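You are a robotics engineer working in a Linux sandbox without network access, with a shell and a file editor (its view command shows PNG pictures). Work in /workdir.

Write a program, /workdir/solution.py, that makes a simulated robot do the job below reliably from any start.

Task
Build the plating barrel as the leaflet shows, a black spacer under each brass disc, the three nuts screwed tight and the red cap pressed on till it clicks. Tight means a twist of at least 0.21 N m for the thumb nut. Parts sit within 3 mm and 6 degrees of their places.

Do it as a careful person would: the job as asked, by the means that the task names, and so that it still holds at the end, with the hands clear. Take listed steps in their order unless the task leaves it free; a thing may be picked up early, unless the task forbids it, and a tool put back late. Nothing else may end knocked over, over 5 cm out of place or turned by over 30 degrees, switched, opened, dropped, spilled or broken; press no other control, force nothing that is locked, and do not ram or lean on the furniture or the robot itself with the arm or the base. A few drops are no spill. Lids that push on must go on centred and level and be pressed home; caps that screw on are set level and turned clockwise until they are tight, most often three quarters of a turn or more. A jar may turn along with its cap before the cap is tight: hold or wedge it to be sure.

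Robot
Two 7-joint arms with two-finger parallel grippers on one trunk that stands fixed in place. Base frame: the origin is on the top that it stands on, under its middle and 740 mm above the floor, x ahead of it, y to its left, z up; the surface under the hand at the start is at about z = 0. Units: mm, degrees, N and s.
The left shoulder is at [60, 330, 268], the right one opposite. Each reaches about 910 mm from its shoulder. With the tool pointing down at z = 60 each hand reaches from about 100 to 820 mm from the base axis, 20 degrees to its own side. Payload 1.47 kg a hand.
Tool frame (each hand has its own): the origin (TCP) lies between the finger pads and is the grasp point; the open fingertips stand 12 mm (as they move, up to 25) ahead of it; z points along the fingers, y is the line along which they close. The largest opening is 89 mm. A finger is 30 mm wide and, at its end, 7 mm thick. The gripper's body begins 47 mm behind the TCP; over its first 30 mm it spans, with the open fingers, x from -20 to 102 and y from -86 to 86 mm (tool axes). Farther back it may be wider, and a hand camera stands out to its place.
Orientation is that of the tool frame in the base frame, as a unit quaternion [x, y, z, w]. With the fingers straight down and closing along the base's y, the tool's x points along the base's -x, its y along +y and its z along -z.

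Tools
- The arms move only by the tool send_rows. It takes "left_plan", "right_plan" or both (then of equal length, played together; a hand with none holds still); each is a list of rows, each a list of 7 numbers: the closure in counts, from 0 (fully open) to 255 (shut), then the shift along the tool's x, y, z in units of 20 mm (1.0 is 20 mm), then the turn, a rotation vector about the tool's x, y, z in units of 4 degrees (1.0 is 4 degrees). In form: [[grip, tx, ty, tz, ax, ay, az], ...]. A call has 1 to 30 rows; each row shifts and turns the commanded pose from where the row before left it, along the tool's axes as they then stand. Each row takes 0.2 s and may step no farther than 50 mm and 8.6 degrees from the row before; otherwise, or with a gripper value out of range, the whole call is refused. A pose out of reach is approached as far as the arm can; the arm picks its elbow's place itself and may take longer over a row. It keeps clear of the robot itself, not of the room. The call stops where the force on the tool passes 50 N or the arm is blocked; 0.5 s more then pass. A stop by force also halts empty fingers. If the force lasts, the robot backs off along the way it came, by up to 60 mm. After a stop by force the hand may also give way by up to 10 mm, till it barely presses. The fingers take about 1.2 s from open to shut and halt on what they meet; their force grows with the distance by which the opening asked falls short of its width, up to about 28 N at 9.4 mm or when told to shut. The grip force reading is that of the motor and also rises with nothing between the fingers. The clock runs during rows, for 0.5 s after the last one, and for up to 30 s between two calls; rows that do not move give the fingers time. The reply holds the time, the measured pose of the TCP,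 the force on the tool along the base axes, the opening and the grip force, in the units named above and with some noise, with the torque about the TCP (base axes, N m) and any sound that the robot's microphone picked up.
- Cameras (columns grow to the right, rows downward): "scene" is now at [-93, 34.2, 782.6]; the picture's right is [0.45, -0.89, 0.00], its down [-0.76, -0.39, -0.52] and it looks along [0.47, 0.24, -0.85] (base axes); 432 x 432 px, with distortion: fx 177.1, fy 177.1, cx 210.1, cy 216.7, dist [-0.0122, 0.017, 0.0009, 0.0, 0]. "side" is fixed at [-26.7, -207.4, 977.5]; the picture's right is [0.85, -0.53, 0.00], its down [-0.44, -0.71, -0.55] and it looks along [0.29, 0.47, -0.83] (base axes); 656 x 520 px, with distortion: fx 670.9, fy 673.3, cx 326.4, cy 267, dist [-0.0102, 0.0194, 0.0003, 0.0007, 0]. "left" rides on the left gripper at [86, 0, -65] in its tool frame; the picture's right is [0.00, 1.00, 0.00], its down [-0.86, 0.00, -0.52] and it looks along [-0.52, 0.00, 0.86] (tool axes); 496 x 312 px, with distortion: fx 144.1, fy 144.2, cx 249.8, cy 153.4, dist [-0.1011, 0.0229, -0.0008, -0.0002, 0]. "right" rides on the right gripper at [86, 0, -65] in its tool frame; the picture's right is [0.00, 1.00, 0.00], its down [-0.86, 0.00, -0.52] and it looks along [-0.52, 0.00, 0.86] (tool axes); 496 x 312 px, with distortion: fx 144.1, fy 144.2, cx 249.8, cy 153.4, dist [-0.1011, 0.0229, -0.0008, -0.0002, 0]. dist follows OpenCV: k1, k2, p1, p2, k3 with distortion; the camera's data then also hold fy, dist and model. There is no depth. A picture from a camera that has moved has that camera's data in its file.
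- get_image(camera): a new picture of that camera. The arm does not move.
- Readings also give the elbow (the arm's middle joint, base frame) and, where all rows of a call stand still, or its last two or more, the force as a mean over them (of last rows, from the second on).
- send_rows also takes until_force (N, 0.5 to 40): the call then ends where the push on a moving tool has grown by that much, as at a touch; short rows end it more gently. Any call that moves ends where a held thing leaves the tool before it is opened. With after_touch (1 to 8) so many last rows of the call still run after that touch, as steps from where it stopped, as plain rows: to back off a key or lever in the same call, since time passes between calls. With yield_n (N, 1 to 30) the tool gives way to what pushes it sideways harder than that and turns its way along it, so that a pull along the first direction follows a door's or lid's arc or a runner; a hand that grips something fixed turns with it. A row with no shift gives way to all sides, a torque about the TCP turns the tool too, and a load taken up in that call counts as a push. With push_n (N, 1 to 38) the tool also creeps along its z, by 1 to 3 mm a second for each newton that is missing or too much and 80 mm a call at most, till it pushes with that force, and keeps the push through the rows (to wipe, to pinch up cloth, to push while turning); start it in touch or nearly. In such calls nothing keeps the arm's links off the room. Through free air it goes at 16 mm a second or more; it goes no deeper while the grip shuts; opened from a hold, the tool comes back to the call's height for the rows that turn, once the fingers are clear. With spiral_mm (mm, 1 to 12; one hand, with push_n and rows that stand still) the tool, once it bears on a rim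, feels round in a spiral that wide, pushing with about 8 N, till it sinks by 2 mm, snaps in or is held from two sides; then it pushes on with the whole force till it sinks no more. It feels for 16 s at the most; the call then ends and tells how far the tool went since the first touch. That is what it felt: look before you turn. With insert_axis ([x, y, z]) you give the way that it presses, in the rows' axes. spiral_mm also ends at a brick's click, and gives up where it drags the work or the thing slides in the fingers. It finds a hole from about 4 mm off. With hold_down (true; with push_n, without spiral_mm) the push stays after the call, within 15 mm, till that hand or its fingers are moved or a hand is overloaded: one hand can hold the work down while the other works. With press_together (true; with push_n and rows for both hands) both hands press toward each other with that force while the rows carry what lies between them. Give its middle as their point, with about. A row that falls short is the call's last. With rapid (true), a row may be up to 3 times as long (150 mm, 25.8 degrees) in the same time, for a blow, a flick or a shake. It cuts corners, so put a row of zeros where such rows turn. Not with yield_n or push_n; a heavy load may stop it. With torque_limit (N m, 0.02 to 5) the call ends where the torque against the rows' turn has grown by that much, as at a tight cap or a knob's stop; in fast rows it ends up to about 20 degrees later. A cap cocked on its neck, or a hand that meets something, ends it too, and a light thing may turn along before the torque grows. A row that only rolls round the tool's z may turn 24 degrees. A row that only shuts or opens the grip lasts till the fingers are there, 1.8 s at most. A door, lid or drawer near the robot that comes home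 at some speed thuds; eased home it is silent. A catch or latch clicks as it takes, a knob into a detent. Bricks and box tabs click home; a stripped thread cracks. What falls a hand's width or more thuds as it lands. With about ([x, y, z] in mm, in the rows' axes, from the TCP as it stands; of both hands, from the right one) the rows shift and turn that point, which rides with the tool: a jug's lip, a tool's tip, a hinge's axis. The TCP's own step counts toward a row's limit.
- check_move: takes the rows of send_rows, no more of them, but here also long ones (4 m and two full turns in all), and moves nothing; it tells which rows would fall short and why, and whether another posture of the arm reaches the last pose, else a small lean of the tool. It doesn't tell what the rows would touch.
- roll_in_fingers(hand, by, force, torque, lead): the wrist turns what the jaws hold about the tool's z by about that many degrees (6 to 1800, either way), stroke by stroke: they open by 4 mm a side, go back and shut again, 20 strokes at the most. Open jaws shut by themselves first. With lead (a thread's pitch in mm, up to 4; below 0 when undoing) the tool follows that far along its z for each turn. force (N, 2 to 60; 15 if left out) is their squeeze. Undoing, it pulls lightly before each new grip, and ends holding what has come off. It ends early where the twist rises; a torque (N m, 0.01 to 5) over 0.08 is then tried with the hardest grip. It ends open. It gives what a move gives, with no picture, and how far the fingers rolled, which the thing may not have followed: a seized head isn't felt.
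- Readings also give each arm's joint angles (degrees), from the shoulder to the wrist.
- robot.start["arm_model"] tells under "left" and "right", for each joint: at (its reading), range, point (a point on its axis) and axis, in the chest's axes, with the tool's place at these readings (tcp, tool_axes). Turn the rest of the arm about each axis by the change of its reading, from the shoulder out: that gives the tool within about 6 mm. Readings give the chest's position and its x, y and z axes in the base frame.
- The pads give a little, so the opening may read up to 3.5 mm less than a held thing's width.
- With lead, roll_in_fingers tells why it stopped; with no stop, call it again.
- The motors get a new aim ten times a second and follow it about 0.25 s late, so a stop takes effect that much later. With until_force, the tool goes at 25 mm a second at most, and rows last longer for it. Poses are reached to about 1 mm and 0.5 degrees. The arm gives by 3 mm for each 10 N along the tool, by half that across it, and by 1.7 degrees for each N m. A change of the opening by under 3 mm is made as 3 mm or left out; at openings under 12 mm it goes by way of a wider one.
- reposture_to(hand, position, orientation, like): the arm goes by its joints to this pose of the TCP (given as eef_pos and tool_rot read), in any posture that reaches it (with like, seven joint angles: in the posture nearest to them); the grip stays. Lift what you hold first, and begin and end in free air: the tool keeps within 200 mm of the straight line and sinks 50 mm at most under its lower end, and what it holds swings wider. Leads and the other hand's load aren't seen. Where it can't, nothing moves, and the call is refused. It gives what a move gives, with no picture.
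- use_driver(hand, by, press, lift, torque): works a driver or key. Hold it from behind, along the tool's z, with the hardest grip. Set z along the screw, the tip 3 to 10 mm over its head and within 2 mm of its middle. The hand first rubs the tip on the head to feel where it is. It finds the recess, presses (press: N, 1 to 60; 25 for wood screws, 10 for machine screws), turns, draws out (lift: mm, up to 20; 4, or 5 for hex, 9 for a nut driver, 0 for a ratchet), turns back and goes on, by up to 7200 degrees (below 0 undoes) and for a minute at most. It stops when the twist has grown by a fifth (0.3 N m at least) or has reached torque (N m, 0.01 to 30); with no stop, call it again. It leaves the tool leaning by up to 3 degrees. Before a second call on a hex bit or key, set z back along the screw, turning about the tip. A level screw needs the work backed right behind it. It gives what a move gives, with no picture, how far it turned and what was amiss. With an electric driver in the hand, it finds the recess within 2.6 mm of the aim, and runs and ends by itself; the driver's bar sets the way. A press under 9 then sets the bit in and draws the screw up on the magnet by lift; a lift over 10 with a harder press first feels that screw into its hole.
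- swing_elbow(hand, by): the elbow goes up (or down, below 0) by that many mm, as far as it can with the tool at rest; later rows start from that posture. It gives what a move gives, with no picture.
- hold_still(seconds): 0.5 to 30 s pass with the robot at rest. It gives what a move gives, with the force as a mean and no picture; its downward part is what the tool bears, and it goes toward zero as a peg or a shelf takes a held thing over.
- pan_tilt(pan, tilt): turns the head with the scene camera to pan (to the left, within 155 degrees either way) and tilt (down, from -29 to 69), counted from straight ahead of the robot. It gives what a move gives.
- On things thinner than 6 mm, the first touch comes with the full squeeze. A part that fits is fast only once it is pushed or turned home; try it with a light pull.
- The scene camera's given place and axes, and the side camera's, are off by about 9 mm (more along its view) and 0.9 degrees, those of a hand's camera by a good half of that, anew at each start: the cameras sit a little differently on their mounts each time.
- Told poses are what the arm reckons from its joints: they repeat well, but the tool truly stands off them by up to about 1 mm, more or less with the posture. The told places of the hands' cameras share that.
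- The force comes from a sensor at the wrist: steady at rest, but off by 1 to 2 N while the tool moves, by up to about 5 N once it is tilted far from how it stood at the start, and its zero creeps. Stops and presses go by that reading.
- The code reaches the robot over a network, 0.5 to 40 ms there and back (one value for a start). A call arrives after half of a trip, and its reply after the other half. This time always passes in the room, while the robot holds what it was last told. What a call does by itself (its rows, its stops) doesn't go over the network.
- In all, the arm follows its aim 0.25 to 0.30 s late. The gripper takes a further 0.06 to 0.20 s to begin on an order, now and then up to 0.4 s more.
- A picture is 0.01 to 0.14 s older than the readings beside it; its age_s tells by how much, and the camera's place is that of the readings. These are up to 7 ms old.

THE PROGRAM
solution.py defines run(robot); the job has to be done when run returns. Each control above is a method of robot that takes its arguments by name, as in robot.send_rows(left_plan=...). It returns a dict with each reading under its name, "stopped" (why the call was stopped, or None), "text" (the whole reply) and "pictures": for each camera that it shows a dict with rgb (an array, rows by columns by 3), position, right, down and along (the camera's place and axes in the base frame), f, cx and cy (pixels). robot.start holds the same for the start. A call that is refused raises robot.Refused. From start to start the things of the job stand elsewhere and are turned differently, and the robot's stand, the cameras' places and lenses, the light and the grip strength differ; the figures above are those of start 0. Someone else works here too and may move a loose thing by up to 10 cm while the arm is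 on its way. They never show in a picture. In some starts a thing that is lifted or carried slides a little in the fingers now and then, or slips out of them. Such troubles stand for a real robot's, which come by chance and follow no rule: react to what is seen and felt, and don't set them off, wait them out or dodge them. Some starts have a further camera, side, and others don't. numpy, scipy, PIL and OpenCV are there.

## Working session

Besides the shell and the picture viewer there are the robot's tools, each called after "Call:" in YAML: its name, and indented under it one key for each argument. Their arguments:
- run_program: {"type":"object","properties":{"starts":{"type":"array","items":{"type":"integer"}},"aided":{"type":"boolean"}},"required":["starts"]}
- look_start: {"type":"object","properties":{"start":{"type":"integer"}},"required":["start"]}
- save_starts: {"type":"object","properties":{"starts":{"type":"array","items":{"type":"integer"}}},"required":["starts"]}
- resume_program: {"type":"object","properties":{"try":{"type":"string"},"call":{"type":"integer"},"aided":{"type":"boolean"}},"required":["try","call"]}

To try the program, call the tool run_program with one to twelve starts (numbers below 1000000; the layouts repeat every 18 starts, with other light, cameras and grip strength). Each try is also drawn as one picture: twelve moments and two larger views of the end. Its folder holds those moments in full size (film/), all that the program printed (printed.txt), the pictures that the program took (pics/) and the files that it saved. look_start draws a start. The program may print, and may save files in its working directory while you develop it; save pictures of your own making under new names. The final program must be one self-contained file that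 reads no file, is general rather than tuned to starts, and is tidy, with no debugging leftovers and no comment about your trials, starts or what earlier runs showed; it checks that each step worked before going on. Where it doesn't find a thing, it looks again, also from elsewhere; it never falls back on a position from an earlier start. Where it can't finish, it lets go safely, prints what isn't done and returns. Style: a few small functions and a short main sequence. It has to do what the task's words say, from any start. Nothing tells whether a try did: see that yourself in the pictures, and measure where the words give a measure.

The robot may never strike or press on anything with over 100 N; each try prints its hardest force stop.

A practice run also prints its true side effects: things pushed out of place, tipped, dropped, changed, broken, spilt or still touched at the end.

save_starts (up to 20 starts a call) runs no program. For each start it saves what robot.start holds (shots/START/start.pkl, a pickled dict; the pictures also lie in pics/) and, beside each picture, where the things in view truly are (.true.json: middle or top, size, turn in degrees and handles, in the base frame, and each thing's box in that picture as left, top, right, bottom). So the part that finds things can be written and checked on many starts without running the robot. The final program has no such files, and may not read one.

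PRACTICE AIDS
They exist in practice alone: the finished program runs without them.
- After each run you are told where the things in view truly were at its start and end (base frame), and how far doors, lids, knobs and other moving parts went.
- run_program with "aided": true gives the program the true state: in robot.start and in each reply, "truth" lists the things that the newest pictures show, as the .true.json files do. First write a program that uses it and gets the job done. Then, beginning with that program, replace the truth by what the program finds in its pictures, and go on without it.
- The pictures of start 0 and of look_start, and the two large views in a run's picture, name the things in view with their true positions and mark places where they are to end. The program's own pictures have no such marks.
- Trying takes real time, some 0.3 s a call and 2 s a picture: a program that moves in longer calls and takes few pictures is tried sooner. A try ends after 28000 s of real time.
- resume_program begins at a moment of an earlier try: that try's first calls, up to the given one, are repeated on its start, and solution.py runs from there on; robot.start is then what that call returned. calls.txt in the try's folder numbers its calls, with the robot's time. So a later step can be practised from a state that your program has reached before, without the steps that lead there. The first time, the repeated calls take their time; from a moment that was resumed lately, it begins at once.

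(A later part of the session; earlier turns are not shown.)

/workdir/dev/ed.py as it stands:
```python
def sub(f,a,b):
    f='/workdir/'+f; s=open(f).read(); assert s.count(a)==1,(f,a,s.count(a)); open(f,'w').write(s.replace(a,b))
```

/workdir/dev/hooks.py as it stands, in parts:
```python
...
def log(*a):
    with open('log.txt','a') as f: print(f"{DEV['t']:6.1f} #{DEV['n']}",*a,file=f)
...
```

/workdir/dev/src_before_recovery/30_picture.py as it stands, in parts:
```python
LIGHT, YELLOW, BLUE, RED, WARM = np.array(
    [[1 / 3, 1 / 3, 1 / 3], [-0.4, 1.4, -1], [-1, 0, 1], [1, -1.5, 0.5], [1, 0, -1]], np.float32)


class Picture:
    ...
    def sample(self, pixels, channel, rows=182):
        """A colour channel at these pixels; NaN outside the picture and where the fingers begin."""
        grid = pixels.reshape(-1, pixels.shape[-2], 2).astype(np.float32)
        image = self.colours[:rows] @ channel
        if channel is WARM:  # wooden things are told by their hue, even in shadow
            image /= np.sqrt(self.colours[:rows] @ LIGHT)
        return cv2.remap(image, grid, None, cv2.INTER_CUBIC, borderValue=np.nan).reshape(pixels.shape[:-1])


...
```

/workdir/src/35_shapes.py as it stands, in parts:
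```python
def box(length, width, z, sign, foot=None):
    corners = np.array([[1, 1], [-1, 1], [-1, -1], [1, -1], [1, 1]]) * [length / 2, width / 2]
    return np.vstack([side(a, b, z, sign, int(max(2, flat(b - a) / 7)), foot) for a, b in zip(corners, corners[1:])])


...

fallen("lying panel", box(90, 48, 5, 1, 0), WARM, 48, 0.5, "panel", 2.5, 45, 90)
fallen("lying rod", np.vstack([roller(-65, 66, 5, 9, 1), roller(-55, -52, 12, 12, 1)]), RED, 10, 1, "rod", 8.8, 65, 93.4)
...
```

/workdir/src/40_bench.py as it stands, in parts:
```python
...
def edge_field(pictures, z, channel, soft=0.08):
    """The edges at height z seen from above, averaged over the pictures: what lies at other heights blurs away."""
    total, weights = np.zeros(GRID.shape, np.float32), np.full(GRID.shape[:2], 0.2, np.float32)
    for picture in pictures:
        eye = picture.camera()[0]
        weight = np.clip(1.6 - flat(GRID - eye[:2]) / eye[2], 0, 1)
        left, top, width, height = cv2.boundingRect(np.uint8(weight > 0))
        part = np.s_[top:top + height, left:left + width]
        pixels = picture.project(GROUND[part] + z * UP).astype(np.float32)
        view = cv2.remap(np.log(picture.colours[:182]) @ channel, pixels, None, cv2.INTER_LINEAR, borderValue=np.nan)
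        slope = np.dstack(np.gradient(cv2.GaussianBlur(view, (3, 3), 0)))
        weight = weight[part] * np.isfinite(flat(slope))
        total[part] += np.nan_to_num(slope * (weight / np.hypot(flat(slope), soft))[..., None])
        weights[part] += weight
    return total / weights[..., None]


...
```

```bash
cd /workdir; cat src/50_plan.py src/60_handle.py
```

```text
Plan = namedtuple("Plan", "cost arm thing heading lean pos rot")


def gripper(opening):
    """Points on the underside of the gripper and its camera, in the tool frame."""
    half = opening / 2
    fingers = [(15, half, 25), (15, half + 7, 25), (15, half + 13, 14), (15, half + 13, -22),
               (8, 52 + 0.42 * opening, -35 - 0.35 * opening), (30, 50, -85), (30, 45, -260)]
    body = [(-50, 30, -260), (-58, 18, -131), (-58, 18, -75), (-27, 45, -75), (-20, 50, -47), (20, 50, -47), (30, 45, -85),
            (55, 15, -100), (73, 15, -72), (90, 15, -62), (110, 15, -92), (50, 30, -170), (50, 30, -260)]
    fingers, body = (np.vstack([np.linspace(a, b, 2 + int(np.linalg.norm(np.subtract(a, b)) / 8))
                                for a, b in zip(corners, corners[1:])]) for corners in (fingers, body))
    return np.vstack([fingers * [x, y, 1] for x in np.linspace(-1, 1, 5) for y in (-1, 1)]
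                     + [body * [1, y, 1] for y in np.linspace(-1, 1, 7)])


def grasp(thing, heading, lean=0):
    """The tool's pose with the fingers on a thing; a leaning tool holds it near the pads' lower corners."""
    rot = pointing(heading, lean)
    point = thing.pose[:3] + 37 * np.sign(lean) * unit(heading) * (thing.name == "lying panel")
    lowest = 25 * np.cos(np.radians(lean)) + 15 * abs(np.sin(np.radians(lean)))
    return at_height(point - rot @ [8 * np.sign(lean), 0, 20], thing.pose[2] + thing.kind.tips + lowest), rot


def standoff(rot):
    """The way back from a grasp to where the camera sees the thing ahead of the fingers."""
    return -55 * rot[:, 2] if rot[2, 0] > 0 else 55 * UP


def plans(bench, thing, holds=None, held=None):
    """The ways to take a thing, or to set the held one in its place, by pairs of arm and lean; the best first."""
    width, twist = (held.width, held.twist) if held else (thing.kind.width, 0)
    holds = [(held.arm, held.lean)] if held else holds or product(bench.arms, thing.kind.leans)
    body, found = gripper(width + 14), []
    near = [other for other in bench.things if 0.5 < other.distance(thing.pose[:3]) < 300]
    for (arm, lean), heading in product(holds, thing.pose[3] - twist + np.arange(0, 360, thing.kind.period)):
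        pos, rot = held.tool([*thing.pose[:3], heading + twist], thing.pose[2]) if held else grasp(thing, heading, lean)
        wrist, points = pos - 247 * rot[:, 2] - arm.shoulder, pos + body @ rot.T
        roll, span = wrap(heading - bearing(wrist)), np.hypot(flat(wrist) - 76, wrist[2])
        if span > 108 and flat(wrist) < 660 and abs(roll) < (170 if lean else 155):
            points = np.vstack([points, points + standoff(rot)]) if lean < 0 and not held else points
            room = min(clearance(points, near).min(), flat(points - bench.other(arm).shoulder).min() - 127)
            cost = (abs(roll) / 60 + max(0, 135 - span) / 6 + max(0, flat(wrist) - 540) / 40 + abs(lean) / 15
                    + max(0, 14 - room) / 2 + (arm is not bench.working))
            cost += 5 * sum((plan.arm, plan.lean) == (arm, lean) and abs(wrap(plan.heading - heading)) < 35
                            and flat(plan.thing.pose - thing.pose) < 15 for plan in bench.failed)
            if room > 2:
                found.append(Plan(cost, arm, thing, heading, lean, pos, rot))
    return sorted(found, key=lambda plan: plan.cost)


def sweep(bench, arm, pose):
    """The widest clockwise turn that the hand has room for at a nut: its first heading and its angle."""
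    middle = bearing(pose[:3] - arm.shoulder)
    rolls = np.sort([wrap(plan.heading - middle) for plan in plans(bench, Thing("nut", pose), [(arm, 0)])])
    rolls = max(np.split(rolls, np.flatnonzero(np.diff(rolls) > 16) + 1), key=len)
    return middle + rolls[-1], rolls[-1] - rolls[0]


def hover(bench, options, opening=None):
    """Fly to above the first of the plans that the arm can really get down to."""
    for plan in options[:12]:
        above = at_height(plan.pos, TRAVEL)
        if plan.arm.posture(above, plan.rot) is not None:
            bench.use(plan.arm)
            plan.arm.rise()
            if opening:
                plan.arm.fingers(opening)
            if plan.arm.fly(above, plan.rot) and plan.arm.can_slide(plan.pos):
                bench.plan = plan
                return plan
        bench.failed.append(plan)
    raise Trouble("neither hand can get there")


def approach(bench, options):
    """Bring an open hand to just short of a thing; gives the plan that it took."""
    plan = hover(bench, options, options and options[0].thing.kind.width + 14)
    if plan.lean < 0:
        plan.arm.slide(plan.pos + 90 * UP, step=30)
    plan.arm.slide(plan.pos + standoff(plan.rot), step=30)
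    return plan


def free_spots(bench, name, start):
    """Where a part can be set down, the handiest first: in its holder if it needs one, else in a roomy place amid the kit."""
    if name in ("rod", "panel"):
        return bench.holders(name)
    ys, radius = [thing.pose[1] for thing in bench.things if thing.name in ("tray", "rack", "wheel")], KINDS[name].solids[0][2]
    spots = np.array([[x, y, 0] for x in range(100, 470, 15) for y in np.arange(min(ys) - 60, max(ys) + 300, 15)])
    room = np.minimum(clearance(spots, bench.things), clearance(spots, bench.named("base")) - 80)
    order = np.argsort(flat(spots - start) / 20 - np.minimum(room, radius + 55))
    return [Thing(name, [*spots[i], 45 * (i % 4)]) for i in order[:60] if room[i] > radius + 12]
CAMERA = np.array([86, 0, -65])
FEEL = [(0, 0), (1.3, 0), (-1.3, 0), (0, 1.3), (0, -1.3), (2.6, 0), (-2.6, 0), (1.5, 1.5), (-1.5, -1.5), (1.5, -1.5),
        (-1.5, 1.5), (0, 2.6), (0, -2.6)]


class Hold:
    """A thing between the fingers, and how it sits there."""

    def __init__(self, bench, arm, thing, lean):
        self.bench, self.arm, self.thing, self.lean, self.width = bench, arm, thing, lean, float(arm.opening)
        self.offset = (thing.pose[:3] - arm.pos) @ arm.rot * [1, 0, 1]
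        self.twist = wrap(thing.pose[3] - bearing(arm.rot[:, 0]), thing.kind.period) * (thing.name == "plate")
        self.sight_line = UP
        bench.things.remove(thing)
        bench.hold = self

    def pose(self):
        return np.array([*(self.arm.pos + self.arm.rot @ self.offset), bearing(self.arm.rot[:, 0]) + self.twist])

    def tool(self, pose, z):
        """The tool's pose that puts the thing's foot at height z over a pose."""
        rot = pointing(pose[3] - self.twist, self.lean)
        return at_height(pose, z) - rot @ self.offset, rot

    def lower(self, pose, z, speed, force):
        return self.arm.lower(at_height(pose, z) - self.arm.rot @ self.offset, speed, force)

    def check(self):
        if self.arm.opening < self.width - 2.5:
            self.bench.hold = None
            raise Lost(self.thing)

    def measure(self, picture):
        """See how the thing sits. The camera tells it only across its line of sight; if low, it has likely slid down."""
        kind, pose = self.thing.kind, self.pose() - [0, 0, 0, self.twist]
        lip = (placed(kind.lip, pose)[:, :3].mean(0) - self.arm.pos) @ self.arm.rot - CAMERA
        self.sight_line = lip / lip[2]
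        shift, score = scan(picture, kind.lip, kind.channel, pose, self.arm.rot[:, 0], 14)
        if score > 0.03 and (abs(shift) > 1.5 or self.thing.name == "panel"):
            self.offset[0] += shift
            if 1.5 < shift < -10 * self.sight_line[0]:
                self.offset -= self.sight_line * shift / self.sight_line[0]

    def touches(self, z):
        """The thing's foot has met something at this height: that settles where on the line of sight it is."""
        if 1.5 < abs(self.pose()[2] - z) < 12:
            self.offset += self.sight_line * (self.pose()[2] - z)

    def quarter_turn(self):
        """From now on carry a fallen part with the tool leaning the other way, which turns the part toward upright."""
        name, before, after, angle = self.thing.kind.turns
        middle = self.offset + before * pointing(0, self.lean)[2]
        self.twist = 90 if name == "panel" else 180 * (self.lean < 0)
        self.lean -= angle * np.sign(self.lean)
        up = pointing(0, self.lean)[2]
        corner = min(up @ [x, 0, 25] for x in (-15, 15))
        self.offset = middle - up * max(after, middle @ up - corner + 1)
        self.thing.become(name, self.thing.pose)

    def release(self):
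        self.arm.fingers(max(14, self.width + 9))
        self.bench.hold = None
        self.arm.slide(self.arm.pos + 20 * UP, step=10)


def locate(bench, thing, pictures, reach=14):
    """Bring a thing's pose up to date from pictures that should show it."""
    turning = thing.kind.period > 15
    pose = search(pictures, thing.shape, thing.kind.channel, thing.pose, reach, (-4, -2, 0, 2, 4) if turning else (0,))[0]
    pose, support = fit(pictures, thing.shape, thing.kind.channel, pose, (0, 1, 3) if turning else (0, 1))
    if support < 0.2:
        raise Lost(thing)
    bench.move(thing, pose)


def locate_panel(bench, panel, picture):
    """Seen edge on, a panel's ends are unclear: its place along the slot is taken from the rack."""
    rack = bench.named("rack")[0]
    rack.shape = box(70, 216, 30, 1, 0)
    locate(bench, rack, [picture], 10)
    shift, score = scan(picture, PANEL, LIGHT, panel.pose, unit(panel.pose[3] + 90), 4)
    if score < 0.04:
        raise Lost(panel)
    panel.pose = panel.at(0, shift)


def pick(bench, options):
    _, arm, thing, heading, lean, *_ = approach(bench, options)
    turned, fell = thing.pose[3], bool(thing.kind.turns)
    if thing.name == "panel":
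        locate_panel(bench, thing, arm.look())
    elif not fell:
        locate(bench, thing, [arm.look()])
    if thing.name == "rod":
        bench.rod_hole = thing.pose
    pos, rot = grasp(thing, heading + thing.pose[3] - turned, lean)
    arm.slide(pos + 30 * UP, rot, step=10)
    if arm.lower(pos, 10 if fell else 25) or fell:
        arm.fingers(0)
        if arm.opening > 3 if fell else abs(arm.opening - thing.kind.width) < 2:
            hold = Hold(bench, arm, thing, lean)
            arm.slide(arm.pos + 30 * UP, step=8)
            arm.rise()
            return hold.check()
        arm.fingers(thing.kind.width + 14)
    arm.slide(arm.pos + 30 * UP, step=10)
    raise Lost(thing)


def set_aside(bench, holds=None):
    """Put the held part down where it can be taken again with one of these holds."""
    hold, name = bench.hold, bench.hold.thing.name
    plan = hover(bench, [plan for spot in free_spots(bench, name, hold.arm.pos) for plan in plans(bench, spot, held=hold)[:2]
                         if plans(bench, spot, holds)])
    hold.check()
    hold.thing.pose = pose = np.r_[plan.thing.pose[:3], plan.heading + hold.twist]
    if name in ("rod", "panel"):
        seat(hold, enter(hold, pose, 18 if name == "rod" else 30))
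    else:
        hold.arm.slide(*hold.tool(pose, 30), step=20)
        seat(hold, pose, 30)
    bench.things.append(hold.thing)


def routes(bench, goal):
    """The ways to pick up a part for this place, the best first; and the holds that can set it there, with their costs."""
    leans = goal.kind.leans if goal.name == "panel" else (0,)
    holds = {(plan.arm, plan.lean): plan.cost for plan in plans(bench, goal, product(bench.arms, leans))[::-1]}
    if goal.name == "nut":
        holds = {hold: cost for hold, cost in holds.items() if sweep(bench, hold[0], goal.pose)[1] > 70}
    options = [plan._replace(cost=plan.cost + holds.get((plan.arm, plan.lean), min(holds.values()) + 12))
               for thing in bench.named(goal.name) if holds for plan in plans(bench, thing)]
    return sorted(options, key=lambda plan: plan.cost), holds


def drag(bench, shift):
    """Draw the wheel along the bench by what stands out of its middle."""
    name, z = bench.handle
    _, arm, handle, heading, *_ = hover(bench, plans(bench, Thing(name, bench.wheel.at(0, 0, z)), product(bench.arms, [0])), 50)
    arm.slide(at_height(arm.pos, 215), step=30)
    locate(bench, bench.wheel, [arm.look()])
    handle.pose = start = bench.wheel.at(0, 0, z)
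    arm.slide(grasp(handle, heading)[0] + 25 * UP, step=10)
    if arm.lower(grasp(handle, heading)[0]):
        arm.fingers(0)
        arm.slide(arm.pos + shift, step=3, until_force=8)
        arm.fingers(50)
        bench.wheel.pose[:2] = arm.pos[:2]
    bench.find_again(bench.wheel)
    bench.dragged += at_height(bench.wheel.pose - start, 0)


def roomier(bench, name, place):
    """The shift of the wheel that makes a part easiest to bring, or None if it is easy enough as it is."""
    def effort():
        return min([plan.cost for plan in routes(bench, Thing(name, wheel.at(*place)))[0]], default=99)

    wheel, start, best = bench.wheel, bench.wheel.pose, None
    least, others = effort(), [thing for thing in bench.things if thing is not wheel]
    for reach, angle in product((35, 70, 105), range(0, 360, 30)):
        wheel.pose = start + [*reach * unit(angle), 0]
        if least > 21 and clearance(np.linspace(start, wheel.pose, 6)[1:, :3], others).min() > 84:
            cost = effort() + 3 + reach / 35
            if cost < least:
                least, best = cost, reach * unit(angle)
    wheel.pose = start
    return best


def fetch(bench, name, place):
    """Get a part into a hand and above its place (x, y, z, yaw) on the wheel; gives the place as the hand is turned."""
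    shift = roomier(bench, name, place) if bench.handle and not bench.hold else None
    if shift is not None:
        drag(bench, shift)
    goal = Thing(name, bench.wheel.at(*place))
    options, holds = routes(bench, goal)
    if not bench.hold:
        pick(bench, options)
    if (bench.hold.arm, bench.hold.lean) not in holds:
        set_aside(bench, holds)
        pick(bench, plans(bench, bench.things[-1], holds))
    inward = (bench.wheel.pose - goal.pose)[:3]  # the camera sees most from over the wheel's middle
    plan = hover(bench, sorted(plans(bench, goal, held=bench.hold), key=lambda plan: plan.cost - inward @ unit(plan.heading) / 10))
    bench.hold.check()
    return (*place[:3], plan.heading + bench.hold.twist - bench.wheel.pose[3])


def sight(bench, place, z):
    """Come down to height z over the place; see where exactly it is, and how the part sits in the fingers."""
    hold = bench.hold
    hold.arm.slide(at_height(hold.arm.pos, z), step=30)
    hold.check()
    picture = hold.arm.look()
    if hold.thing.name != "plate":
        locate(bench, bench.wheel, [picture])
    hold.measure(picture)
    return bench.wheel.at(*place)


def enter(hold, pose, rim, depth=6):
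    """Bring the thing's foot in, at least so deep below a rim at that height, feeling about for the way in."""
    hold.arm.slide(*hold.tool(pose, min(rim + 15, hold.pose()[2])), step=20)
    for shift in FEEL:
        aim = pose + [*(hold.arm.rot @ [*shift, 0]), 0]
        if hold.lower(aim, rim + 2.5, 15, 4):
            hold.lower(aim, rim - depth - 3, 7, 4)
        hold.check()
        if hold.pose()[2] < rim - depth:
            return aim
        hold.touches(rim)
        hold.arm.slide(hold.arm.pos + 5 * UP, step=5)
    raise Trouble(f"the {hold.thing.name} will not go in")


def seat(hold, pose, play=10):
    """Lower the thing to its pose and let go."""
    if hold.lower(pose, pose[2] + 4, 25, 8):
        hold.lower(pose, pose[2] - 0.5, 7, 5)
    hold.check()
    if hold.pose()[2] > pose[2] + play:
        raise Trouble(f"the {hold.thing.name} will not go home")
    hold.release()


def shows(picture, thing):
    shape = PLATE if thing.name == "plate" else thing.shape  # the studs fill the plate's holes
    pose, score = search([picture], shape, thing.kind.channel, thing.pose, 2)
    return score + fit([picture], shape, thing.kind.channel, pose, (2,))[1] > 0.7


def confirm(bench, name, place):
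    """Look whether the part just let go of sits in its place on the wheel; if in doubt, look again from all round."""
    arm = bench.working
    arm.rise(215)
    if not shows(arm.look(), Thing(name, bench.wheel.at(*place))):
        bench.find_again(bench.wheel)
        part = Thing(name, bench.wheel.at(*place))
        if not any(shows(picture, part) for picture in bench.circle(arm, bench.wheel.pose[:3])):
            raise Lost(part)
```

```bash
cd /workdir; cat src/65_recover.py src/70_steps.py src/90_main.py; cat dev/build.py; ls dev
```

```text
TURNING = (40, -50)


def close_views(bench, thing):
    pictures = []
    for lean in (-35, 0, 20):
        with suppress(Trouble):
            pictures.append(approach(bench, plans(bench, thing, product(bench.arms, [lean]))).arm.look())
    return pictures


def judge(pictures, suspect):
    """The posture that explains the most of a part's edges, with its pose and its score."""
    found = []
    for name in [suspect.name] if suspect.name.endswith(("rod", "panel")) else postures(suspect.name):
        kind = KINDS[name]
        pose, score = search(pictures, kind.shape, kind.channel, suspect.pose, 8, turns_to_try(name))
        found.append(((score - 0.2) * len(kind.shape), name, pose, score))
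    return max(found, key=lambda one: one[0])[1:]


def seek(bench, thing):
    """Find a part that has been moved or dropped, and see how it lies."""
    if thing in bench.things:
        bench.things.remove(thing)
    for pictures, near in bench.views(thing.pose[:3]):
        suspects = sorted((one for name in postures(thing.name) for one in bench.spot_parts(pictures, name, 1, near)),
                          key=lambda one: -one[1])
        for _ in range(2):
            suspect, score = suspects[0]
            name, pose, score = judge(close_views(bench, suspect) or nearest_views(pictures, suspect.pose, 3), suspect)
            if score > 0.3:
                thing.become(name, pose)
                return bench.things.append(thing)
            suspects = [one for one in suspects if flat(one[0].pose - suspect.pose) > 20]
    raise GiveUp(f"the {thing.name} is nowhere to be seen")


def recover(bench, thing):
    """Find a thing again. A part that has fallen over is brought into the open and stood up, a quarter turn at a time."""
    if thing.name in ("wheel", "plate", "rack"):
        return bench.find_again(thing)
    for _ in range(8):
        seek(bench, thing)
        if not thing.kind.turns:
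            return
        holds, either_end = list(product(bench.arms, TURNING)), thing.name.endswith(("spacer", "panel")) or "upturned" in thing.name
        options = [plan for plan in plans(bench, thing, holds) if either_end or plan.lean * unit(plan.heading - thing.pose[3])[0] > 0]
        level = clearance(placed(thing.shape, thing.pose)[:, :3] * [1, 1, 0], bench.things[:-1]).min() > 0
        pick(bench, options if options and level else plans(bench, thing))
        if bench.hold.lean in TURNING:
            bench.hold.quarter_turn()
        set_aside(bench, holds if thing.kind.turns else None)
    raise GiveUp(f"the {thing.name} cannot be stood up")
PITCH = 1.25
TIGHT = 0.26  # N m, with a margin over the 0.21 asked for


def fit_rod(bench):
    place = fetch(bench, "rod", (0, 0, 16, 0))
    bench.hold.arm.slide(*bench.hold.tool(sight(bench, place, TRAVEL), 150))
    seat(bench.hold, enter(bench.hold, sight(bench, place, 190), 26))
    bench.wheel.shape = wheel_shape()
    confirm(bench, "rod", place)
    bench.handle = "rod", 32


def thread(bench, name, z):
    """Slip a spacer or a disc over the rod, as far down as the hand can follow it; it slides the rest of the way."""
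    place = fetch(bench, name, (0, 0, max(z, 78.5), 0))
    seat(bench.hold, enter(bench.hold, sight(bench, place, 220), 147))
    confirm(bench, name, (0, 0, z, 0))


def fit_panel(bench, angle):
    place = fetch(bench, "panel", (*52 * unit(angle)[:2], 16, angle + 90))
    seat(bench.hold, enter(bench.hold, sight(bench, place, 255), 107.5))
    bench.wheel.shape = wheel_shape(SLOTS[:SLOTS.index(angle) + 1])
    confirm(bench, "panel", place)


def fit_plate(bench):
    """The plate hides the wheel from the hand that holds it, so that hand looks at the wheel first."""
    goal, bench.wheel.shape = Thing("plate", bench.wheel.at(0, 0, 107.5)), wheel_shape(SLOTS)
    if not bench.hold:
        options, holds = routes(bench, goal)
        arm = hover(bench, sorted(plans(bench, goal, holds), key=lambda plan: plan.arm is not options[0].arm)).arm
        arm.slide(at_height(arm.pos, 200), step=30)
        locate(bench, bench.wheel, [arm.look()])
    place = fetch(bench, "plate", (0, 0, 107.5, 0))
    seat(bench.hold, enter(bench.hold, sight(bench, place, 200), 131), 4)
    bench.wheel.shape = np.vstack([placed(PLATE, [0, 0, 107.5, 0]), copies(ring(3.5, 130, 1, 117.5, (61.5, 0)), STUDS)])
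    bench.wheel.solids = bench.wheel.solids + [(0, 0, 76, 135)]
    confirm(bench, "plate", place)


def tighten(arm, rest):
    """Turn slowly and bear down, so that the barrel cannot turn along; gives the twist that the nut has taken."""
    arm.send([[arm.grip, 0, 0, 0, 0, 0, 0]] * 4, push_n=6)
    twists = [0]
    while len(twists) < 7 and min(twists[-2:]) < TIGHT:
        arm.roll(12, 2, push_n=6)
        twists.append(arm.torque[2] - rest)
    return min(twists[-2:])


def screw(bench, hold, pose):
    """Spin the nut down its stud, stroke by stroke, till it bears on the plate; then turn it tight."""
    arm, top, turned, seated = hold.arm, hold.arm.pos[2], 0, False
    first, angle = sweep(bench, arm, pose)
    while turned < 3600:
        if seated:
            twist = tighten(arm, rest)
            if twist >= TIGHT:
                return
            seated = twist > 0.1
        else:
            room = angle / 2 - wrap(first - bearing(arm.rot[:, 0]) - angle / 2)
            stroke, step = (min(room, 240), 8) if turned + room > 1900 else (room, 24)
            seated = arm.roll(stroke, step, push_n=3, torque_limit=0.1)["stopped"] and turned > 900
        arm.fingers(40)
        back = angle / 2 + wrap(first - bearing(arm.rot[:, 0]) - angle / 2)
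        turned += back if turned else stroke
        arm.roll(-back)
        arm.slide(at_height(pose, top - min(turned * PITCH / 360, 5)), pointing(first), step=5)
        rest = arm.torque[2]
        arm.fingers(0)
        hold.check()
    raise GiveUp("the nut does not get tight")


def fit_nut(bench, angle):
    place = fetch(bench, "nut", (*61.5 * unit(angle)[:2], 117.5, 0))
    hold = bench.hold
    pose = enter(hold, sight(bench, place, 215), 129.5, 2.8)
    try:
        screw(bench, hold, pose)
    finally:
        hold.release()
    hold.arm.rise(215)
    hold.arm.fly(hold.arm.pos, pointing(pose[3]))
    confirm(bench, "nut", place)


def fit_bush(bench):
    place = fetch(bench, "bush", (0, 0, 119.5, 0))
    seat(bench.hold, enter(bench.hold, enter(bench.hold, sight(bench, place, 225), 147), 131))
    confirm(bench, "bush", place)
    bench.handle = "bush", 119.5


def fit_cap(bench):
    """Push the cap on; if it has not clicked by then, press on its top with the shut fingers."""
    place = fetch(bench, "cap", (0, 0, 142, 0))
    hold, arm = bench.hold, bench.hold.arm
    arm.heard = ""
    pose = enter(hold, sight(bench, place, 225), 147, 2.8)
    hold.lower(pose, 134, 7, 15)
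    hold.release()
    if "snap" not in arm.heard:
        arm.fingers(0)
        arm.lower(at_height(pose, 175), 7, 30)
    if "snap" not in arm.heard:
        raise GiveUp("the cap does not click")
    confirm(bench, "cap", place)


def put_back(bench):
    """Return the barrel to its place, if it had to be drawn aside."""
    if flat(bench.dragged) > 25:
        drag(bench, -bench.dragged)
    if flat(bench.dragged) > 40:
        raise Trouble("the barrel is not back in its place")
def persist(bench, step, *details):
    """Do a step. After a mishap, put down what is held or find what has gone astray, and try again another way."""
    mishap, astray = None, []
    for _ in range(8):
        try:
            if mishap and bench.hold and bench.wheel not in astray:
                set_aside(bench)
            while astray:
                recover(bench, astray[-1])
                astray.pop()
            return step(bench, *details)
        except Trouble as trouble:
            print(f"Trouble: {trouble}.")
            mishap = trouble
            bench.failed += [bench.plan] if bench.plan else []
            astray += [trouble.thing] if isinstance(trouble, Lost) and trouble.thing not in astray else []
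    raise GiveUp(mishap)


def let_go(bench):
    """Put down what is held: in a free place, or else on whatever is below."""
    with suppress(Trouble):
        set_aside(bench)
    if bench.hold:
        with suppress(Trouble):
            bench.hold.lower(bench.hold.pose(), 0, 25, 4)
        bench.hold.release()


def run(robot):
    steps = [("finding the parts", Bench.survey), ("rod", fit_rod)]
    for layer in range(3):
        steps += [(f"spacer {layer + 1}", thread, "spacer", 30 + 24 * layer), (f"disc {layer + 1}", thread, "disc", 46 + 24 * layer)]
    steps += [(f"panel {count}", fit_panel, angle) for count, angle in enumerate(SLOTS, 1)] + [("end plate", fit_plate)]
    steps += [(f"nut {count}", fit_nut, angle) for count, angle in enumerate(STUDS, 1)]
    steps += [("bush", fit_bush), ("cap", fit_cap), ("putting the barrel back", put_back)]
    bench = Bench(robot)
    try:
        while steps:
            persist(bench, *steps[0][1:])
            steps.pop(0)
        print("The plating barrel is built.")
    except (GiveUp, robot.Refused) as reason:
        print(f"Stopped because {reason}. Not done: {', '.join(step[0] for step in steps)}.")
        if bench.hold:
            let_go(bench)
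    bench.working.park()
import glob,sys
src='\n\n'.join(open(f).read() for f in sorted(glob.glob('/workdir/src/*.py')))
if 'dev' in sys.argv: src+='\n\n'+open('/workdir/dev/hooks.py').read()
for f in sys.argv[1:]:
    if f.startswith('resume='):
        r=f[7:].split(':'); src+=f"\nRESUME=({r[0]!r},{r[1]},{r[2] if len(r)>2 else 99})\n"
        print([l for l in open(f'/workdir/runs/{r[0]}/log.txt') if f' STEP {r[1]} ' in l])
    if f.endswith('.py'): src+='\n\n'+open(f).read()
open('/workdir/solution.py','w').write(src)
__pycache__
ba.py
base0.py
build.py
data.py
ed.py
exp.py
geo.py
hooks.py
kin.py
leaf.pkl
lg.sh
lib.py
m0.pkl
m1.pkl
mk.py
mock.py
mot.py
scenes.pkl
src_before_recovery
t1.py
t10.py
t11.py
t12.py
t13.py
t14.py
t15.py
t16.py
t17.py
t18.py
t19.py
t2.py
t20.py
t21.py
t22.py
t23.py
t24.py
t25.py
t26.py
t27.py
t28.py
t29.py
t3.py
t30.py
t31.py
t32.py
t33.py
t34.py
t35.py
t36.py
t37.py
t38.py
t39.py
t4.py
t40.py
t5.py
t6.py
t7.py
t8.py
t9.py
x0left.npy
x1.py
x2.py
x3.py
x4.py
x5.py
x6.py
```

```bash
cd /workdir; cat dev/hooks.py; echo ------; cat dev/lib.py; echo -----; cat dev/t39.py; echo ----; cat dev/x6.py; echo; cat dev/lg.sh; cat dev/ed.py; ls runs | tail -30
```

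```text
# executed after src in the same namespace: logging for development runs
import time,pickle,traceback,functools
np.set_printoptions(suppress=True,precision=1,linewidth=200)
DEV=dict(t=0,n=0,truth=None,pics=[])
def log(*a):
    with open('log.txt','a') as f: print(f"{DEV['t']:6.1f} #{DEV['n']}",*a,file=f)
def short(rep):
    s=rep.get('stopped') or ''
    s='FORCE' if 'as much as was asked' in s else 'LEFT' if 'left the tool' in s else 'TORQUE' if 'torque grew' in s else s[:120]
    return s+' '.join(l[:200] for l in rep['text'].split('\n') if 'short' in l and not l.startswith('stopped'))
class Spy:
    def __init__(s,robot): s.r=robot; s.start=robot.start; s.Refused=robot.Refused
    def __getattr__(s,name):
        f=getattr(s.r,name)
        def g(**k):
            DEV['n']+=1
            try: rep=f(**k)
            except s.Refused as e:
                DEV['n']-=1; log('  refused',name,str(e)[:150]); raise
            DEV['t']=rep.get('time',DEV['t'])
            if rep.get('truth') is not None and name=='get_image': DEV['truth']=rep['truth']
            if name=='check_move':
                if 'fall short' in rep['text']: log('  short',rep['text'][:160].replace('\n',' '))
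            elif name!='get_image':
                h=k.get('hand') or ('left' if 'left_plan' in k else 'right' if 'right_plan' in k else DEV['bench'].working.side)
                with open('moves.txt','a') as o: print(f"{DEV['t']:6.1f} #{DEV['n']}",name[:4],h[0],np.array(rep[h+'_eef_pos']),'F',np.array(rep[h+'_contact_force']),'T',rep[h+'_torque'],'op',rep[h+'_opening'],{a:b for a,b in k.items() if a in('until_force','push_n','torque_limit')} or '',rep.get('heard') or '',short(rep),file=o)
                if short(rep) or rep.get('heard'): log('  !',h[0],np.array(rep[h+'_eef_pos']),'F',np.array(rep[h+'_contact_force']),'T',rep[h+'_torque'],'op',rep[h+'_opening'],rep.get('heard') or '',short(rep))
            return rep
        return g
def true_near(name,pose):
    T=DEV['truth']
    if not T: return None
    T=T['things'] if isinstance(T,dict) else T
    c=[t for t in T if name.split()[-1] in t['name']]
    if not c: return None
    t=min(c,key=lambda t:np.linalg.norm(np.array(t['centre'])-pose[:3]))
    return np.array([*t['centre'][:2],t['foot_top_z'][0],t['yaw'],t['tilt']],float)
_look=Arm.look
def look(self):
    p=_look(self); hold=DEV['bench'].hold; tag=[f.name for f in traceback.extract_stack()[-3:-1]]
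    rec=dict(n=DEV['n'],side=self.side,pos=self.pos,rot=self.rot,opening=float(self.opening),mount=self.mount,tag=tag,truth=DEV['truth'],
      things=[(t.name,t.pose.copy()) for t in DEV['bench'].things] if 'bench' in DEV else [],hold=None)
    if hold is not None and self.grip==255:
        rec['hold']=(hold.thing.name,hold.pose(),hold.lean); t=true_near(hold.thing.name,hold.pose())
        if t is not None: log('  inhand',hold.thing.name,'true-est(tool)',(t[:3]-hold.pose()[:3])@self.rot,'tilt',t[4],'op',self.opening)
    DEV['pics'].append(rec); pickle.dump(DEV['pics'],open('pics.pkl','wb')); p.n=len(DEV['pics'])
    return p
Arm.look=look
def after(owner,name,fn):
    f=owner[name] if isinstance(owner,dict) else getattr(owner,name)
    @functools.wraps(f)
    def g(*a,**k):
        r=f(*a,**k); fn(r,*a,**k); return r
    if isinstance(owner,dict): owner[name]=g
    else: setattr(owner,name,g)
G_=globals()
after(Hold,'__init__',lambda r,s,*a:log('  held',s.thing.name,s.width))
after(Bench,'__init__',lambda r,s,*a:DEV.update(bench=s))
after(Bench,'survey',lambda r,s:log('survey',*[f"{t.name}{t.pose.astype(int)}" for t in s.things[3:] if t.name!='panel'],[a.mount for a in s.arms]))
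after(G_,'hover',lambda r,*a:log('hover',r.thing.name,r.arm.side[0],r.thing.pose[:3].astype(int),f"h={wrap(r.heading):.0f} lean={r.lean} cost={r.cost:.1f}"))
after(G_,'search',lambda r,*a,**k:DEV.update(score=r[1]))
after(G_,'fit',lambda r,*a,**k:DEV.update(support=r[1],fit=r[0]))
_locate=locate
def locate(bench,thing,pictures,*a,**k):
    old=thing.pose.copy()
    try: _locate(bench,thing,pictures,*a,**k)
    finally:
        t=true_near(thing.name,DEV['fit'])
        log('  locate',thing.name,f"pic{pictures[0].n}",'moved',(DEV['fit']-old)[[0,1,3]],f"score {DEV['score']:.2f} support {DEV['support']:.2f}",'' if t is None else f"err {wrap(DEV['fit']-t[:4],60)[[0,1,3]]}")
after(G_,'scan',lambda r,p,*a:log('  scan',f"pic{p.n} shift {r[0]:.1f} score {r[1]:.2f}"))
after(Hold,'measure',lambda r,s,p:log('  offset',s.thing.name,s.offset))
after(Hold,'touches',lambda r,s,z:log('  touches',s.offset))
after(G_,'tighten',lambda r,a,rest:log(f"  tighten {r:.2f} rest {rest:.2f} z {a.pos[2]:.1f}"))
after(G_,'sweep',lambda r,*a:log('  sweep',np.array(r)))
after(G_,'shows',lambda r,p,t:log('  shows',t.name,f"pic{p.n} {DEV['score']:.2f}+{DEV['support']:.2f} dz {DEV['fit'][2]-t.pose[2]:.1f}",'true',true_near(t.name,t.pose)))
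after(Bench,'find_again',lambda r,s,t:log('FOUND',t.name,t.pose,f"true {true_near(t.name,t.pose)}"))
after(G_,'judge',lambda r,ps,s:log('JUDGE',s.name,s.pose.astype(int),f'pics{[p.n for p in ps]} ->',r[0],r[1],f'{r[2]:.2f}','true',true_near(r[0],r[1])))
_init=Trouble.__init__
def _ti(s,*a): _init(s,*a); log('TROUBLE',*a,[f.name for f in traceback.extract_stack()[-5:-1]])
Trouble.__init__=_ti
RESUME=None
_persist=persist
def persist(bench,step,*details):
    DEV['step']=DEV.get('step',-1)+1
    if RESUME:
        if DEV['step']==0: restore(bench,*RESUME)
        if DEV['step']<RESUME[1]: return
        if DEV['step']>RESUME[2]: raise GiveUp('dev stop')
    elif DEV['step']==0: pickle.dump({k:bench.arms[0].robot.start[k] for k in('arm_model','chest position')},open('model.pkl','wb'))
    log('STEP',DEV['step'],step.__name__,*details)
    if DEV['step']: pickle.dump(dict(things=[(t.name,t.pose,t.shape) for t in bench.things],dragged=bench.dragged,mounts=[a.mount for a in bench.arms],grips=[a.grip for a in bench.arms],working=bench.arms.index(bench.working)),open(f"step{DEV['step']}.pkl",'wb'))
    return _persist(bench,step,*details)
def restore(bench,run,step,last):
    S=pickle.load(open(f'/workdir/runs/{run}/step{step}.pkl','rb')); bench.things=[]
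    for name,pose,shape in S['things']: t=Thing(name,pose); t.shape=shape if name=='wheel' else t.shape; bench.things.append(t)
    bench.wheel=bench.named('wheel')[0]; bench.rod_hole=bench.named('tray')[0].at(-84,62,9); bench.dragged=S.get('dragged',np.zeros(3)); bench.handle=None if step<2 else ('rod',32) if step<19 else ('bush',119.5); bench.wheel.solids=bench.wheel.solids+[(0,0,76,135)]*(step>14); bench.working=bench.arms[S['working']]
    for a,m,g in zip(bench.arms,S['mounts'],S['grips']): a.mount,a.grip=m,g
_run=run
def run(robot):
    if RESUME:
        M=pickle.load(open(f'/workdir/runs/{RESUME[0]}/model.pkl','rb')); robot.start.update(M); pickle.dump(M,open('model.pkl','wb'))
    try: _run(Spy(robot))
    except Exception: log(traceback.format_exc()); print(traceback.format_exc()[-600:])
    log('end cpu',time.process_time())
------
import sys,glob,types,time,pickle
sys.path.insert(0,'/workdir/dev')
for _f in sorted(glob.glob('/workdir/src/*.py')): exec(compile(open(_f).read(),_f,'exec'))
from data import *
np.set_printoptions(suppress=True,precision=2,linewidth=170)
def wheel_truth(i):
    t=[t for t in truth(i) if 'wheel' in t['name']][0]; return np.array([*t['centre'][:2],0,t['yaw']],float)
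def load(i,mounts=None):
    A={s:types.SimpleNamespace(side=s,mount=np.zeros(6) if mounts is None else mounts[i,s]) for s in('left','right')}
    return A,[(s,t,Picture(A[s],p)) for s,t,p in shots(i)]
def draw(p,shape,pose,box=None,sc=5,gain=1.0):
    im=np.clip(p.colours*120*gain,0,255).astype(np.uint8)[:,:,::-1]
    px,n=outline(p,shape,pose)
    c=px.mean(0); h=box or int(abs(px-c).max()+8); x0,y0=int(c[0]-h),int(c[1]-h)
    im=cv2.copyMakeBorder(im,200,200,200,200,0)[y0+200:y0+200+2*h,x0+200:x0+200+2*h]
    im=cv2.resize(im,None,fx=sc,fy=sc,interpolation=cv2.INTER_CUBIC)
    for q in px: cv2.circle(im,(int((q[0]-x0+.5)*sc),int((q[1]-y0+.5)*sc)),1,(0,0,255),-1)
    return im
def sheet(ims,cols,out='/workdir/view/a.png'):
    h=max(i.shape[0] for i in ims); w=max(i.shape[1] for i in ims)
    ims=[cv2.copyMakeBorder(i,0,h-i.shape[0],0,w-i.shape[1],0) for i in ims]
    while len(ims)%cols: ims.append(ims[0]*0)
    cv2.imwrite(out,np.vstack([np.hstack(ims[i:i+cols]) for i in range(0,len(ims),cols)]))
def recs(run):
    """records of a dev run, each with .pic"""
    d=f'/workdir/runs/{run}'; R=pickle.load(open(d+'/pics.pkl','rb'))
    fs=[f for f in sorted(glob.glob(d+'/pics/*.png')) if '/000_' not in f][-len(R):]
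    out=[]
    for k,(r,f) in enumerate(zip(R,fs),1):
        o=types.SimpleNamespace(**r); o.k=k; o.file=f; o.run=run; out.append(o)
    return out
def P_(r): 
    p=Picture(r,pic(r.file)); return p
def tru(r,name,pose):
    T=r.truth; T=T['things'] if isinstance(T,dict) else T
    c=[t for t in T if name in t['name']]
    if not c: return None
    t=min(c,key=lambda t:np.linalg.norm(np.array(t['centre'][:2])-pose[:2])+abs(t['foot_top_z'][0]-pose[2]))
    return np.array([*t['centre'][:2],t['foot_top_z'][0],t['yaw'],t['tilt']],float)
def crop(r,box=(170,90,330,240),sc=3,over=(),gain=1.3):
    p=P_(r); x0,y0,x1,y1=box
    im=np.clip(p.colours*120*gain,0,255).astype(np.uint8)[y0:y1,x0:x1,::-1]; im=cv2.resize(im,None,fx=sc,fy=sc,interpolation=cv2.INTER_CUBIC)
    for shape,pose in over:
        for q in outline(p,shape,pose)[0]: cv2.circle(im,(int((q[0]-x0+.5)*sc),int((q[1]-y0+.5)*sc)),1,(0,0,255),-1)
    cv2.putText(im,f"{r.run[-3:]} {r.k}",(4,14),0,0.5,(0,255,255),1); return im
-----
from lib import *
from mock import Mock
for run,i in (('034_start4',4),('034_start8',8)):
    R=recs(run); ps=[P_(r) for r in R[-10:]]
    b=Bench(Mock(i)); b.things=[Thing(n,p) for n,p in R[-1].things]; b.wheel=b.named('wheel')[0]; b.rod_hole=b.named('tray')[0].at(-84,62,9)
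    b.things.append(Thing('plate',{4:(269,403,0,0),8:(507,466,0,0)}[i]))
    T=[t for r in R[-10:] for t in r.truth]
    print(run,[t.name for t in b.things])
    for part in ('panel','rod','spacer','bush','nut','cap'):
        t0=time.time(); F=sorted((o for n in postures(part) for o in b.spot_parts(ps,n,1)),key=lambda o:-o[1])
        print(part,f"{time.time()-t0:.1f}s true",sorted({(*map(int,t['centre']),t['tilt']) for t in T if part in t['name']}))
        for th,s in F[:7]: print(f"    {th.name:14s}{th.pose.astype(int)} {s:.2f}")
----
def run(robot):
    robot=Spy(robot); b=Bench(robot); b.survey(); rng=np.random.default_rng(int(abs(b.wheel.pose[0])))
    pickle.dump({k:robot.start[k] for k in('arm_model','chest position')},open('model.pkl','wb'))
    for name,n in (('cap',1),('bush',1),('nut',3),('spacer',3),('disc',2),('plate',1),('panel',3),('rod',1)):
        for k in range(n):
            try:
                P=sorted([p for t in b.named(name) for p in plans(b,t)],key=lambda p:p.cost)
                if not P: continue
                rise=Arm.rise; Arm.rise=lambda s,z=TRAVEL: rise(s,z) if not b.hold else None
                try: pick(b,P)
                finally: Arm.rise=rise
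                h=b.hold; a=h.arm; dz=rng.uniform(40,250); start=h.thing.pose.copy()
                a.slide(at_height(a.pos,min(290,a.pos[2]+dz)),a.rot@turn(rng.normal(0,3,3))); top=h.pose()[2]
                a.fingers(h.width+5); b.hold=None; a.rise(); robot.hold_still(seconds=2); a.fingers(88); a.look(); t=true_near(name,start)
                print(name,f"from {start[2]:.0f} fell {top:.0f} lean {h.lean}",'none' if t is None else f"-> moved {flat(t[:2]-start[:2]):.0f} z {t[2]:.0f} tilt {t[4]:.0f}")
            except Trouble as e: print(name,e)
    b.overview()

#!/bin/bash
# usage: lg.sh run [from_time] [to_time] : compact log
awk -v t0=${2:-0} -v t1=${3:-1e9} '($1+0>=t0 && $1+0<=t1) || $1+0==0' /workdir/runs/$1/log.txt | sed -e 's/stopped in row \([0-9]*\) ([a-z]* hand): the force on the tool changed.*was asked; the c/F@\1/' -e 's/  */ /g' | cut -c1-${4:-170}
def sub(f,a,b):
    f='/workdir/'+f; s=open(f).read(); assert s.count(a)==1,(f,a,s.count(a)); open(f,'w').write(s.replace(a,b))
021_start8
021_start9
022_start10
022_start11
022_start12
022_start13
022_start14
022_start15
022_start16
022_start17
023_start13
023_start5
023_start9
024_start13
024_start2
024_start5
024_start7
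025_start13
026_start13
027_start13
028_start13
029_start13
030_start13
031_start0
031_start1
032_start0
033_start4
033_start8
034_start4
034_start8
```

```bash
cd /workdir; python3 - <<'E'
import sys; sys.path.insert(0,'dev')
from ed import sub
sub('src/30_picture.py','''LIGHT, YELLOW, BLUE, RED, WARM = np.array(
    [[1 / 3, 1 / 3, 1 / 3], [-0.4, 1.4, -1], [-1, 0, 1], [1, -1.5, 0.5], [1, 0, -1]], np.float32)

''','''LIGHT, YELLOW, BLUE, RED, WARM, BEIGE = np.array(
    [[1 / 3, 1 / 3, 1 / 3], [-0.4, 1.4, -1], [-1, 0, 1], [1, -1.5, 0.5], [1, 0, -1], [1.2, 0.8, -2]], np.float32)


def tone(colours, channel):
    """One channel of a picture. Only a faint warmth counts as beige, so that wood and brass do not."""
    image = colours @ channel
    return np.clip(np.minimum(image, 0.75 - image), 0, 1) if channel is BEIGE else image

''')
sub('src/30_picture.py','image = self.colours[:rows] @ channel','image = tone(self.colours[:rows], channel)')
sub('src/40_bench.py','np.log(picture.colours[:182]) @ channel','tone(np.log(picture.colours[:182]), channel)')
sub('src/35_shapes.py','box(90, 48, 5, 1, 0), WARM','box(90, 48, 5, 1, 0), BEIGE')
E
cd dev; python3 t39.py; cat t40.py; cat t38.py
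```

```text
034_start4 ['mast', 'base', 'base', 'wheel', 'tray', 'rack', 'panel', 'panel', 'panel', 'leaflet', 'leaflet', 'disc', 'disc', 'plate']
panel 5.8s true [(208, 212, 53, 3), (276, 220, 53, 4), (279, 310, 9, 90), (308, 223, 53, 0), (330, 160, 3, 90), (342, 227, 53, 0)]
    lying panel   [ 362 -314   18    0] 0.33
    lying panel   [330 158   0  12] 0.28
    panel         [206 212   8  96] 0.28
    lying panel   [ 254 -310   18  176] 0.26
    lying panel   [278 308   0 172] 0.22
    lying panel   [ 236 -240   18   88] 0.22
    lying panel   [304 -84   0   0] 0.22
rod 6.3s true [(357, -75, 26, 94)]
    lying rod     [ 362 -104   18  280] 0.29
    lying rod     [354 -72   0 280] 0.23
    lying rod     [ 314 -274   18  228] 0.22
    rod           [ 372 -134    9  270] 0.14
    lying rod     [ 392 -202   18   36] 0.14
    lying rod     [ 220 -318   18  172] 0.07
    lying rod     [466 -10   0 192] 0.02
spacer 2.2s true [(168, 134, 8, 0), (169, -6, 9, 90), (246, -247, 26, 0)]
    spacer        [168 134   0   0] 0.74
    spacer        [170  -8   0   0] 0.73
    spacer        [ 246 -246   18    0] 0.71
    lying spacer  [168 134   0 228] 0.70
    lying spacer  [ 246 -246   18  204] 0.70
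    lying spacer  [170  -6   0  96] 0.67
    spacer        [ 350 -228   18    0] 0.53
bush 4.0s true [(126, 154, 11, 180)]
    bush          [ 244 -302   18    0] 0.36
    lying bush    [ 362 -108   18   12] 0.34
    bush          [ 306 -306   18    0] 0.27
    bush          [312 316   0   0] 0.24
    lying bush    [ 298 -302   18  312] 0.21
    lying bush    [ 268 -234   18  156] 0.20
    upturned bush [312 316   0   0] 0.20
nut 3.7s true []
    upturned nut  [ 244 -302   18    0] 0.62
    nut           [ 246 -300   18    0] 0.61
    lying nut     [ 304 -308   18   36] 0.61
    lying nut     [ 242 -306   18   36] 0.61
    nut           [ 308 -302   18    0] 0.59
    upturned nut  [ 308 -304   18    0] 0.58
    lying nut     [ 356 -510    0  324] 0.40
cap 3.4s true []
    cap           [ 350 -234   18    0] 0.81
    lying cap     [ 350 -234   18  288] 0.73
    cap           [ 366 -132   18    0] 0.39
    lying cap     [ 366 -130   18   48] 0.38
    cap           [ 312 -510    0    0] 0.35
    lying cap     [ 314 -512    0  336] 0.30
    upturned cap  [ 354 -230   18    0] 0.30
034_start8 ['mast', 'base', 'base', 'wheel', 'tray', 'rack', 'panel', 'panel', 'panel', 'panel', 'leaflet', 'leaflet', 'disc', 'plate']
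panel 5.6s true [(156, 478, 3, 90), (220, 390, 3, 90), (298, 295, 53, 0), (332, 298, 53, 0), (366, 301, 53, 0), (400, 303, 53, 0)]
    lying panel   [220 390   0  72] 0.30
    lying panel   [ 204 -212   18  104] 0.26
    lying panel   [184 -48  18  16] 0.24
    lying panel   [156 478   0 120] 0.24
    lying panel   [ 348 -178   18  104] 0.22
    lying panel   [288 -22  18  12] 0.19
    panel         [230 291   8  95] 0.12
rod 6.7s true [(370, -34, 19, 102)]
    lying rod     [372 -34   0 176] 0.26
    lying rod     [330 -32  18 176] 0.21
    lying rod     [ 272 -128   18  168] 0.20
    lying rod     [ 360 -178   18  312] 0.15
    lying rod     [ 260 -232   18   12] 0.09
    lying rod     [ 264 -408    0  180] 0.07
    rod           [296 -26   9 285] 0.01
spacer 2.4s true [(378, -78, 8, 180), (428, 1, 9, 90), (499, -217, 9, 90)]
    spacer        [378 -78   0   0] 0.82
    spacer        [428   2   0   0] 0.79
    lying spacer  [378 -78   0 312] 0.74
    spacer        [ 500 -218    0    0] 0.74
    lying spacer  [428   2   0 168] 0.72
    lying spacer  [ 500 -218    0  348] 0.70
    spacer        [296 -30  18   0] 0.52
bush 4.2s true [(309, -83, 17, 0)]
    bush          [308 -84   6   0] 0.82
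    bush          [254 -96  18   0] 0.46
    bush          [ 268 -150   18    0] 0.45
    bush          [ 216 -222   18    0] 0.34
    lying bush    [320 -94  18   0] 0.30
    upturned bush [250 -96  18   0] 0.29
    upturned bush [ 266 -152   18    0] 0.28
nut 4.0s true []
    lying nut     [ 216 -218   18  324] 0.61
    lying nut     [ 466 -182    0  216] 0.56
    nut           [ 220 -222   18    0] 0.56
    upturned nut  [ 218 -224   18    0] 0.55
    lying nut     [ 566 -174    0  216] 0.46
    upturned nut  [ 466 -184    0    0] 0.44
    nut           [ 466 -182    0    0] 0.43
cap 3.7s true []
    cap           [ 324 -138   18    0] 0.84
    lying cap     [ 324 -138   18   48] 0.74
    cap           [ 316 -408    0    0] 0.39
    cap           [ 232 -408    0    0] 0.37
    cap           [316 -32  18   0] 0.34
    lying cap     [318 -32  18 312] 0.33
    lying cap     [ 316 -408    0  312] 0.33
from lib import *
def around(r,pt,h=24,sc=5,over=()):
    p=P_(r); c=p.project(np.array(pt,float)).astype(int); 
    return crop(r,(max(c[0]-h,0),max(c[1]-h,0),c[0]+h,c[1]+h),sc,over,1.2)
if __name__=='__main__':
  ims=[]
  for run,pt,h,sc in (('034_start4',(126,154,11),16,7),('034_start4',(169,-6,9),16,7),('034_start4',(330,160,3),38,3),('034_start8',(220,390,3),38,3),('034_start8',(370,-34,19),38,3)):
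    R=recs(run)[-10:]; R=sorted(R,key=lambda r:flat(P_(r).project(np.array(pt,float))-[248,95]))[:4]
    ims+=[around(r,pt,h,sc) for r in R]
    for r in R[:3]:
        p=P_(r); c=p.project(np.array(pt,float)).astype(int); v=np.log(p.colours[c[1]-1:c[1]+2,c[0]-1:c[0]+2]).mean((0,1)); print(run,pt,f"L {v.mean():.2f} R-B {v[0]-v[2]:.2f} G-B {v[1]-v[2]:.2f}")
  sheet(ims,4)
from lib import *
def top(ps,z=5,box=(-100,660,-520,620),sc=1):
    xs=np.arange(box[1],box[0],-1/sc); ys=np.arange(box[3],box[2],-1/sc); G=np.stack(np.meshgrid(xs,ys,indexing='ij'),-1); G=np.dstack([G,z+0*G[...,0]])
    best=np.full(G.shape[:2],1e9); out=np.zeros((*G.shape[:2],3),np.float32)
    for p in ps:
        px=p.project(G).astype(np.float32); d=flat(G-p.camera()[0]); v=cv2.remap(p.colours[:182],px,None,cv2.INTER_CUBIC,borderValue=(np.nan,)*3)
        m=np.isfinite(v).all(2)&(d<best); out[m]=v[m]; best[m]=d[m]
    return np.clip(out*150,0,255).astype(np.uint8)[:,:,::-1]
if __name__=='__main__':
    sheet([top([P_(r) for r in recs(run)[-10:]],box=(-20,620,-520,620)) for run in sys.argv[1:]],1)
```

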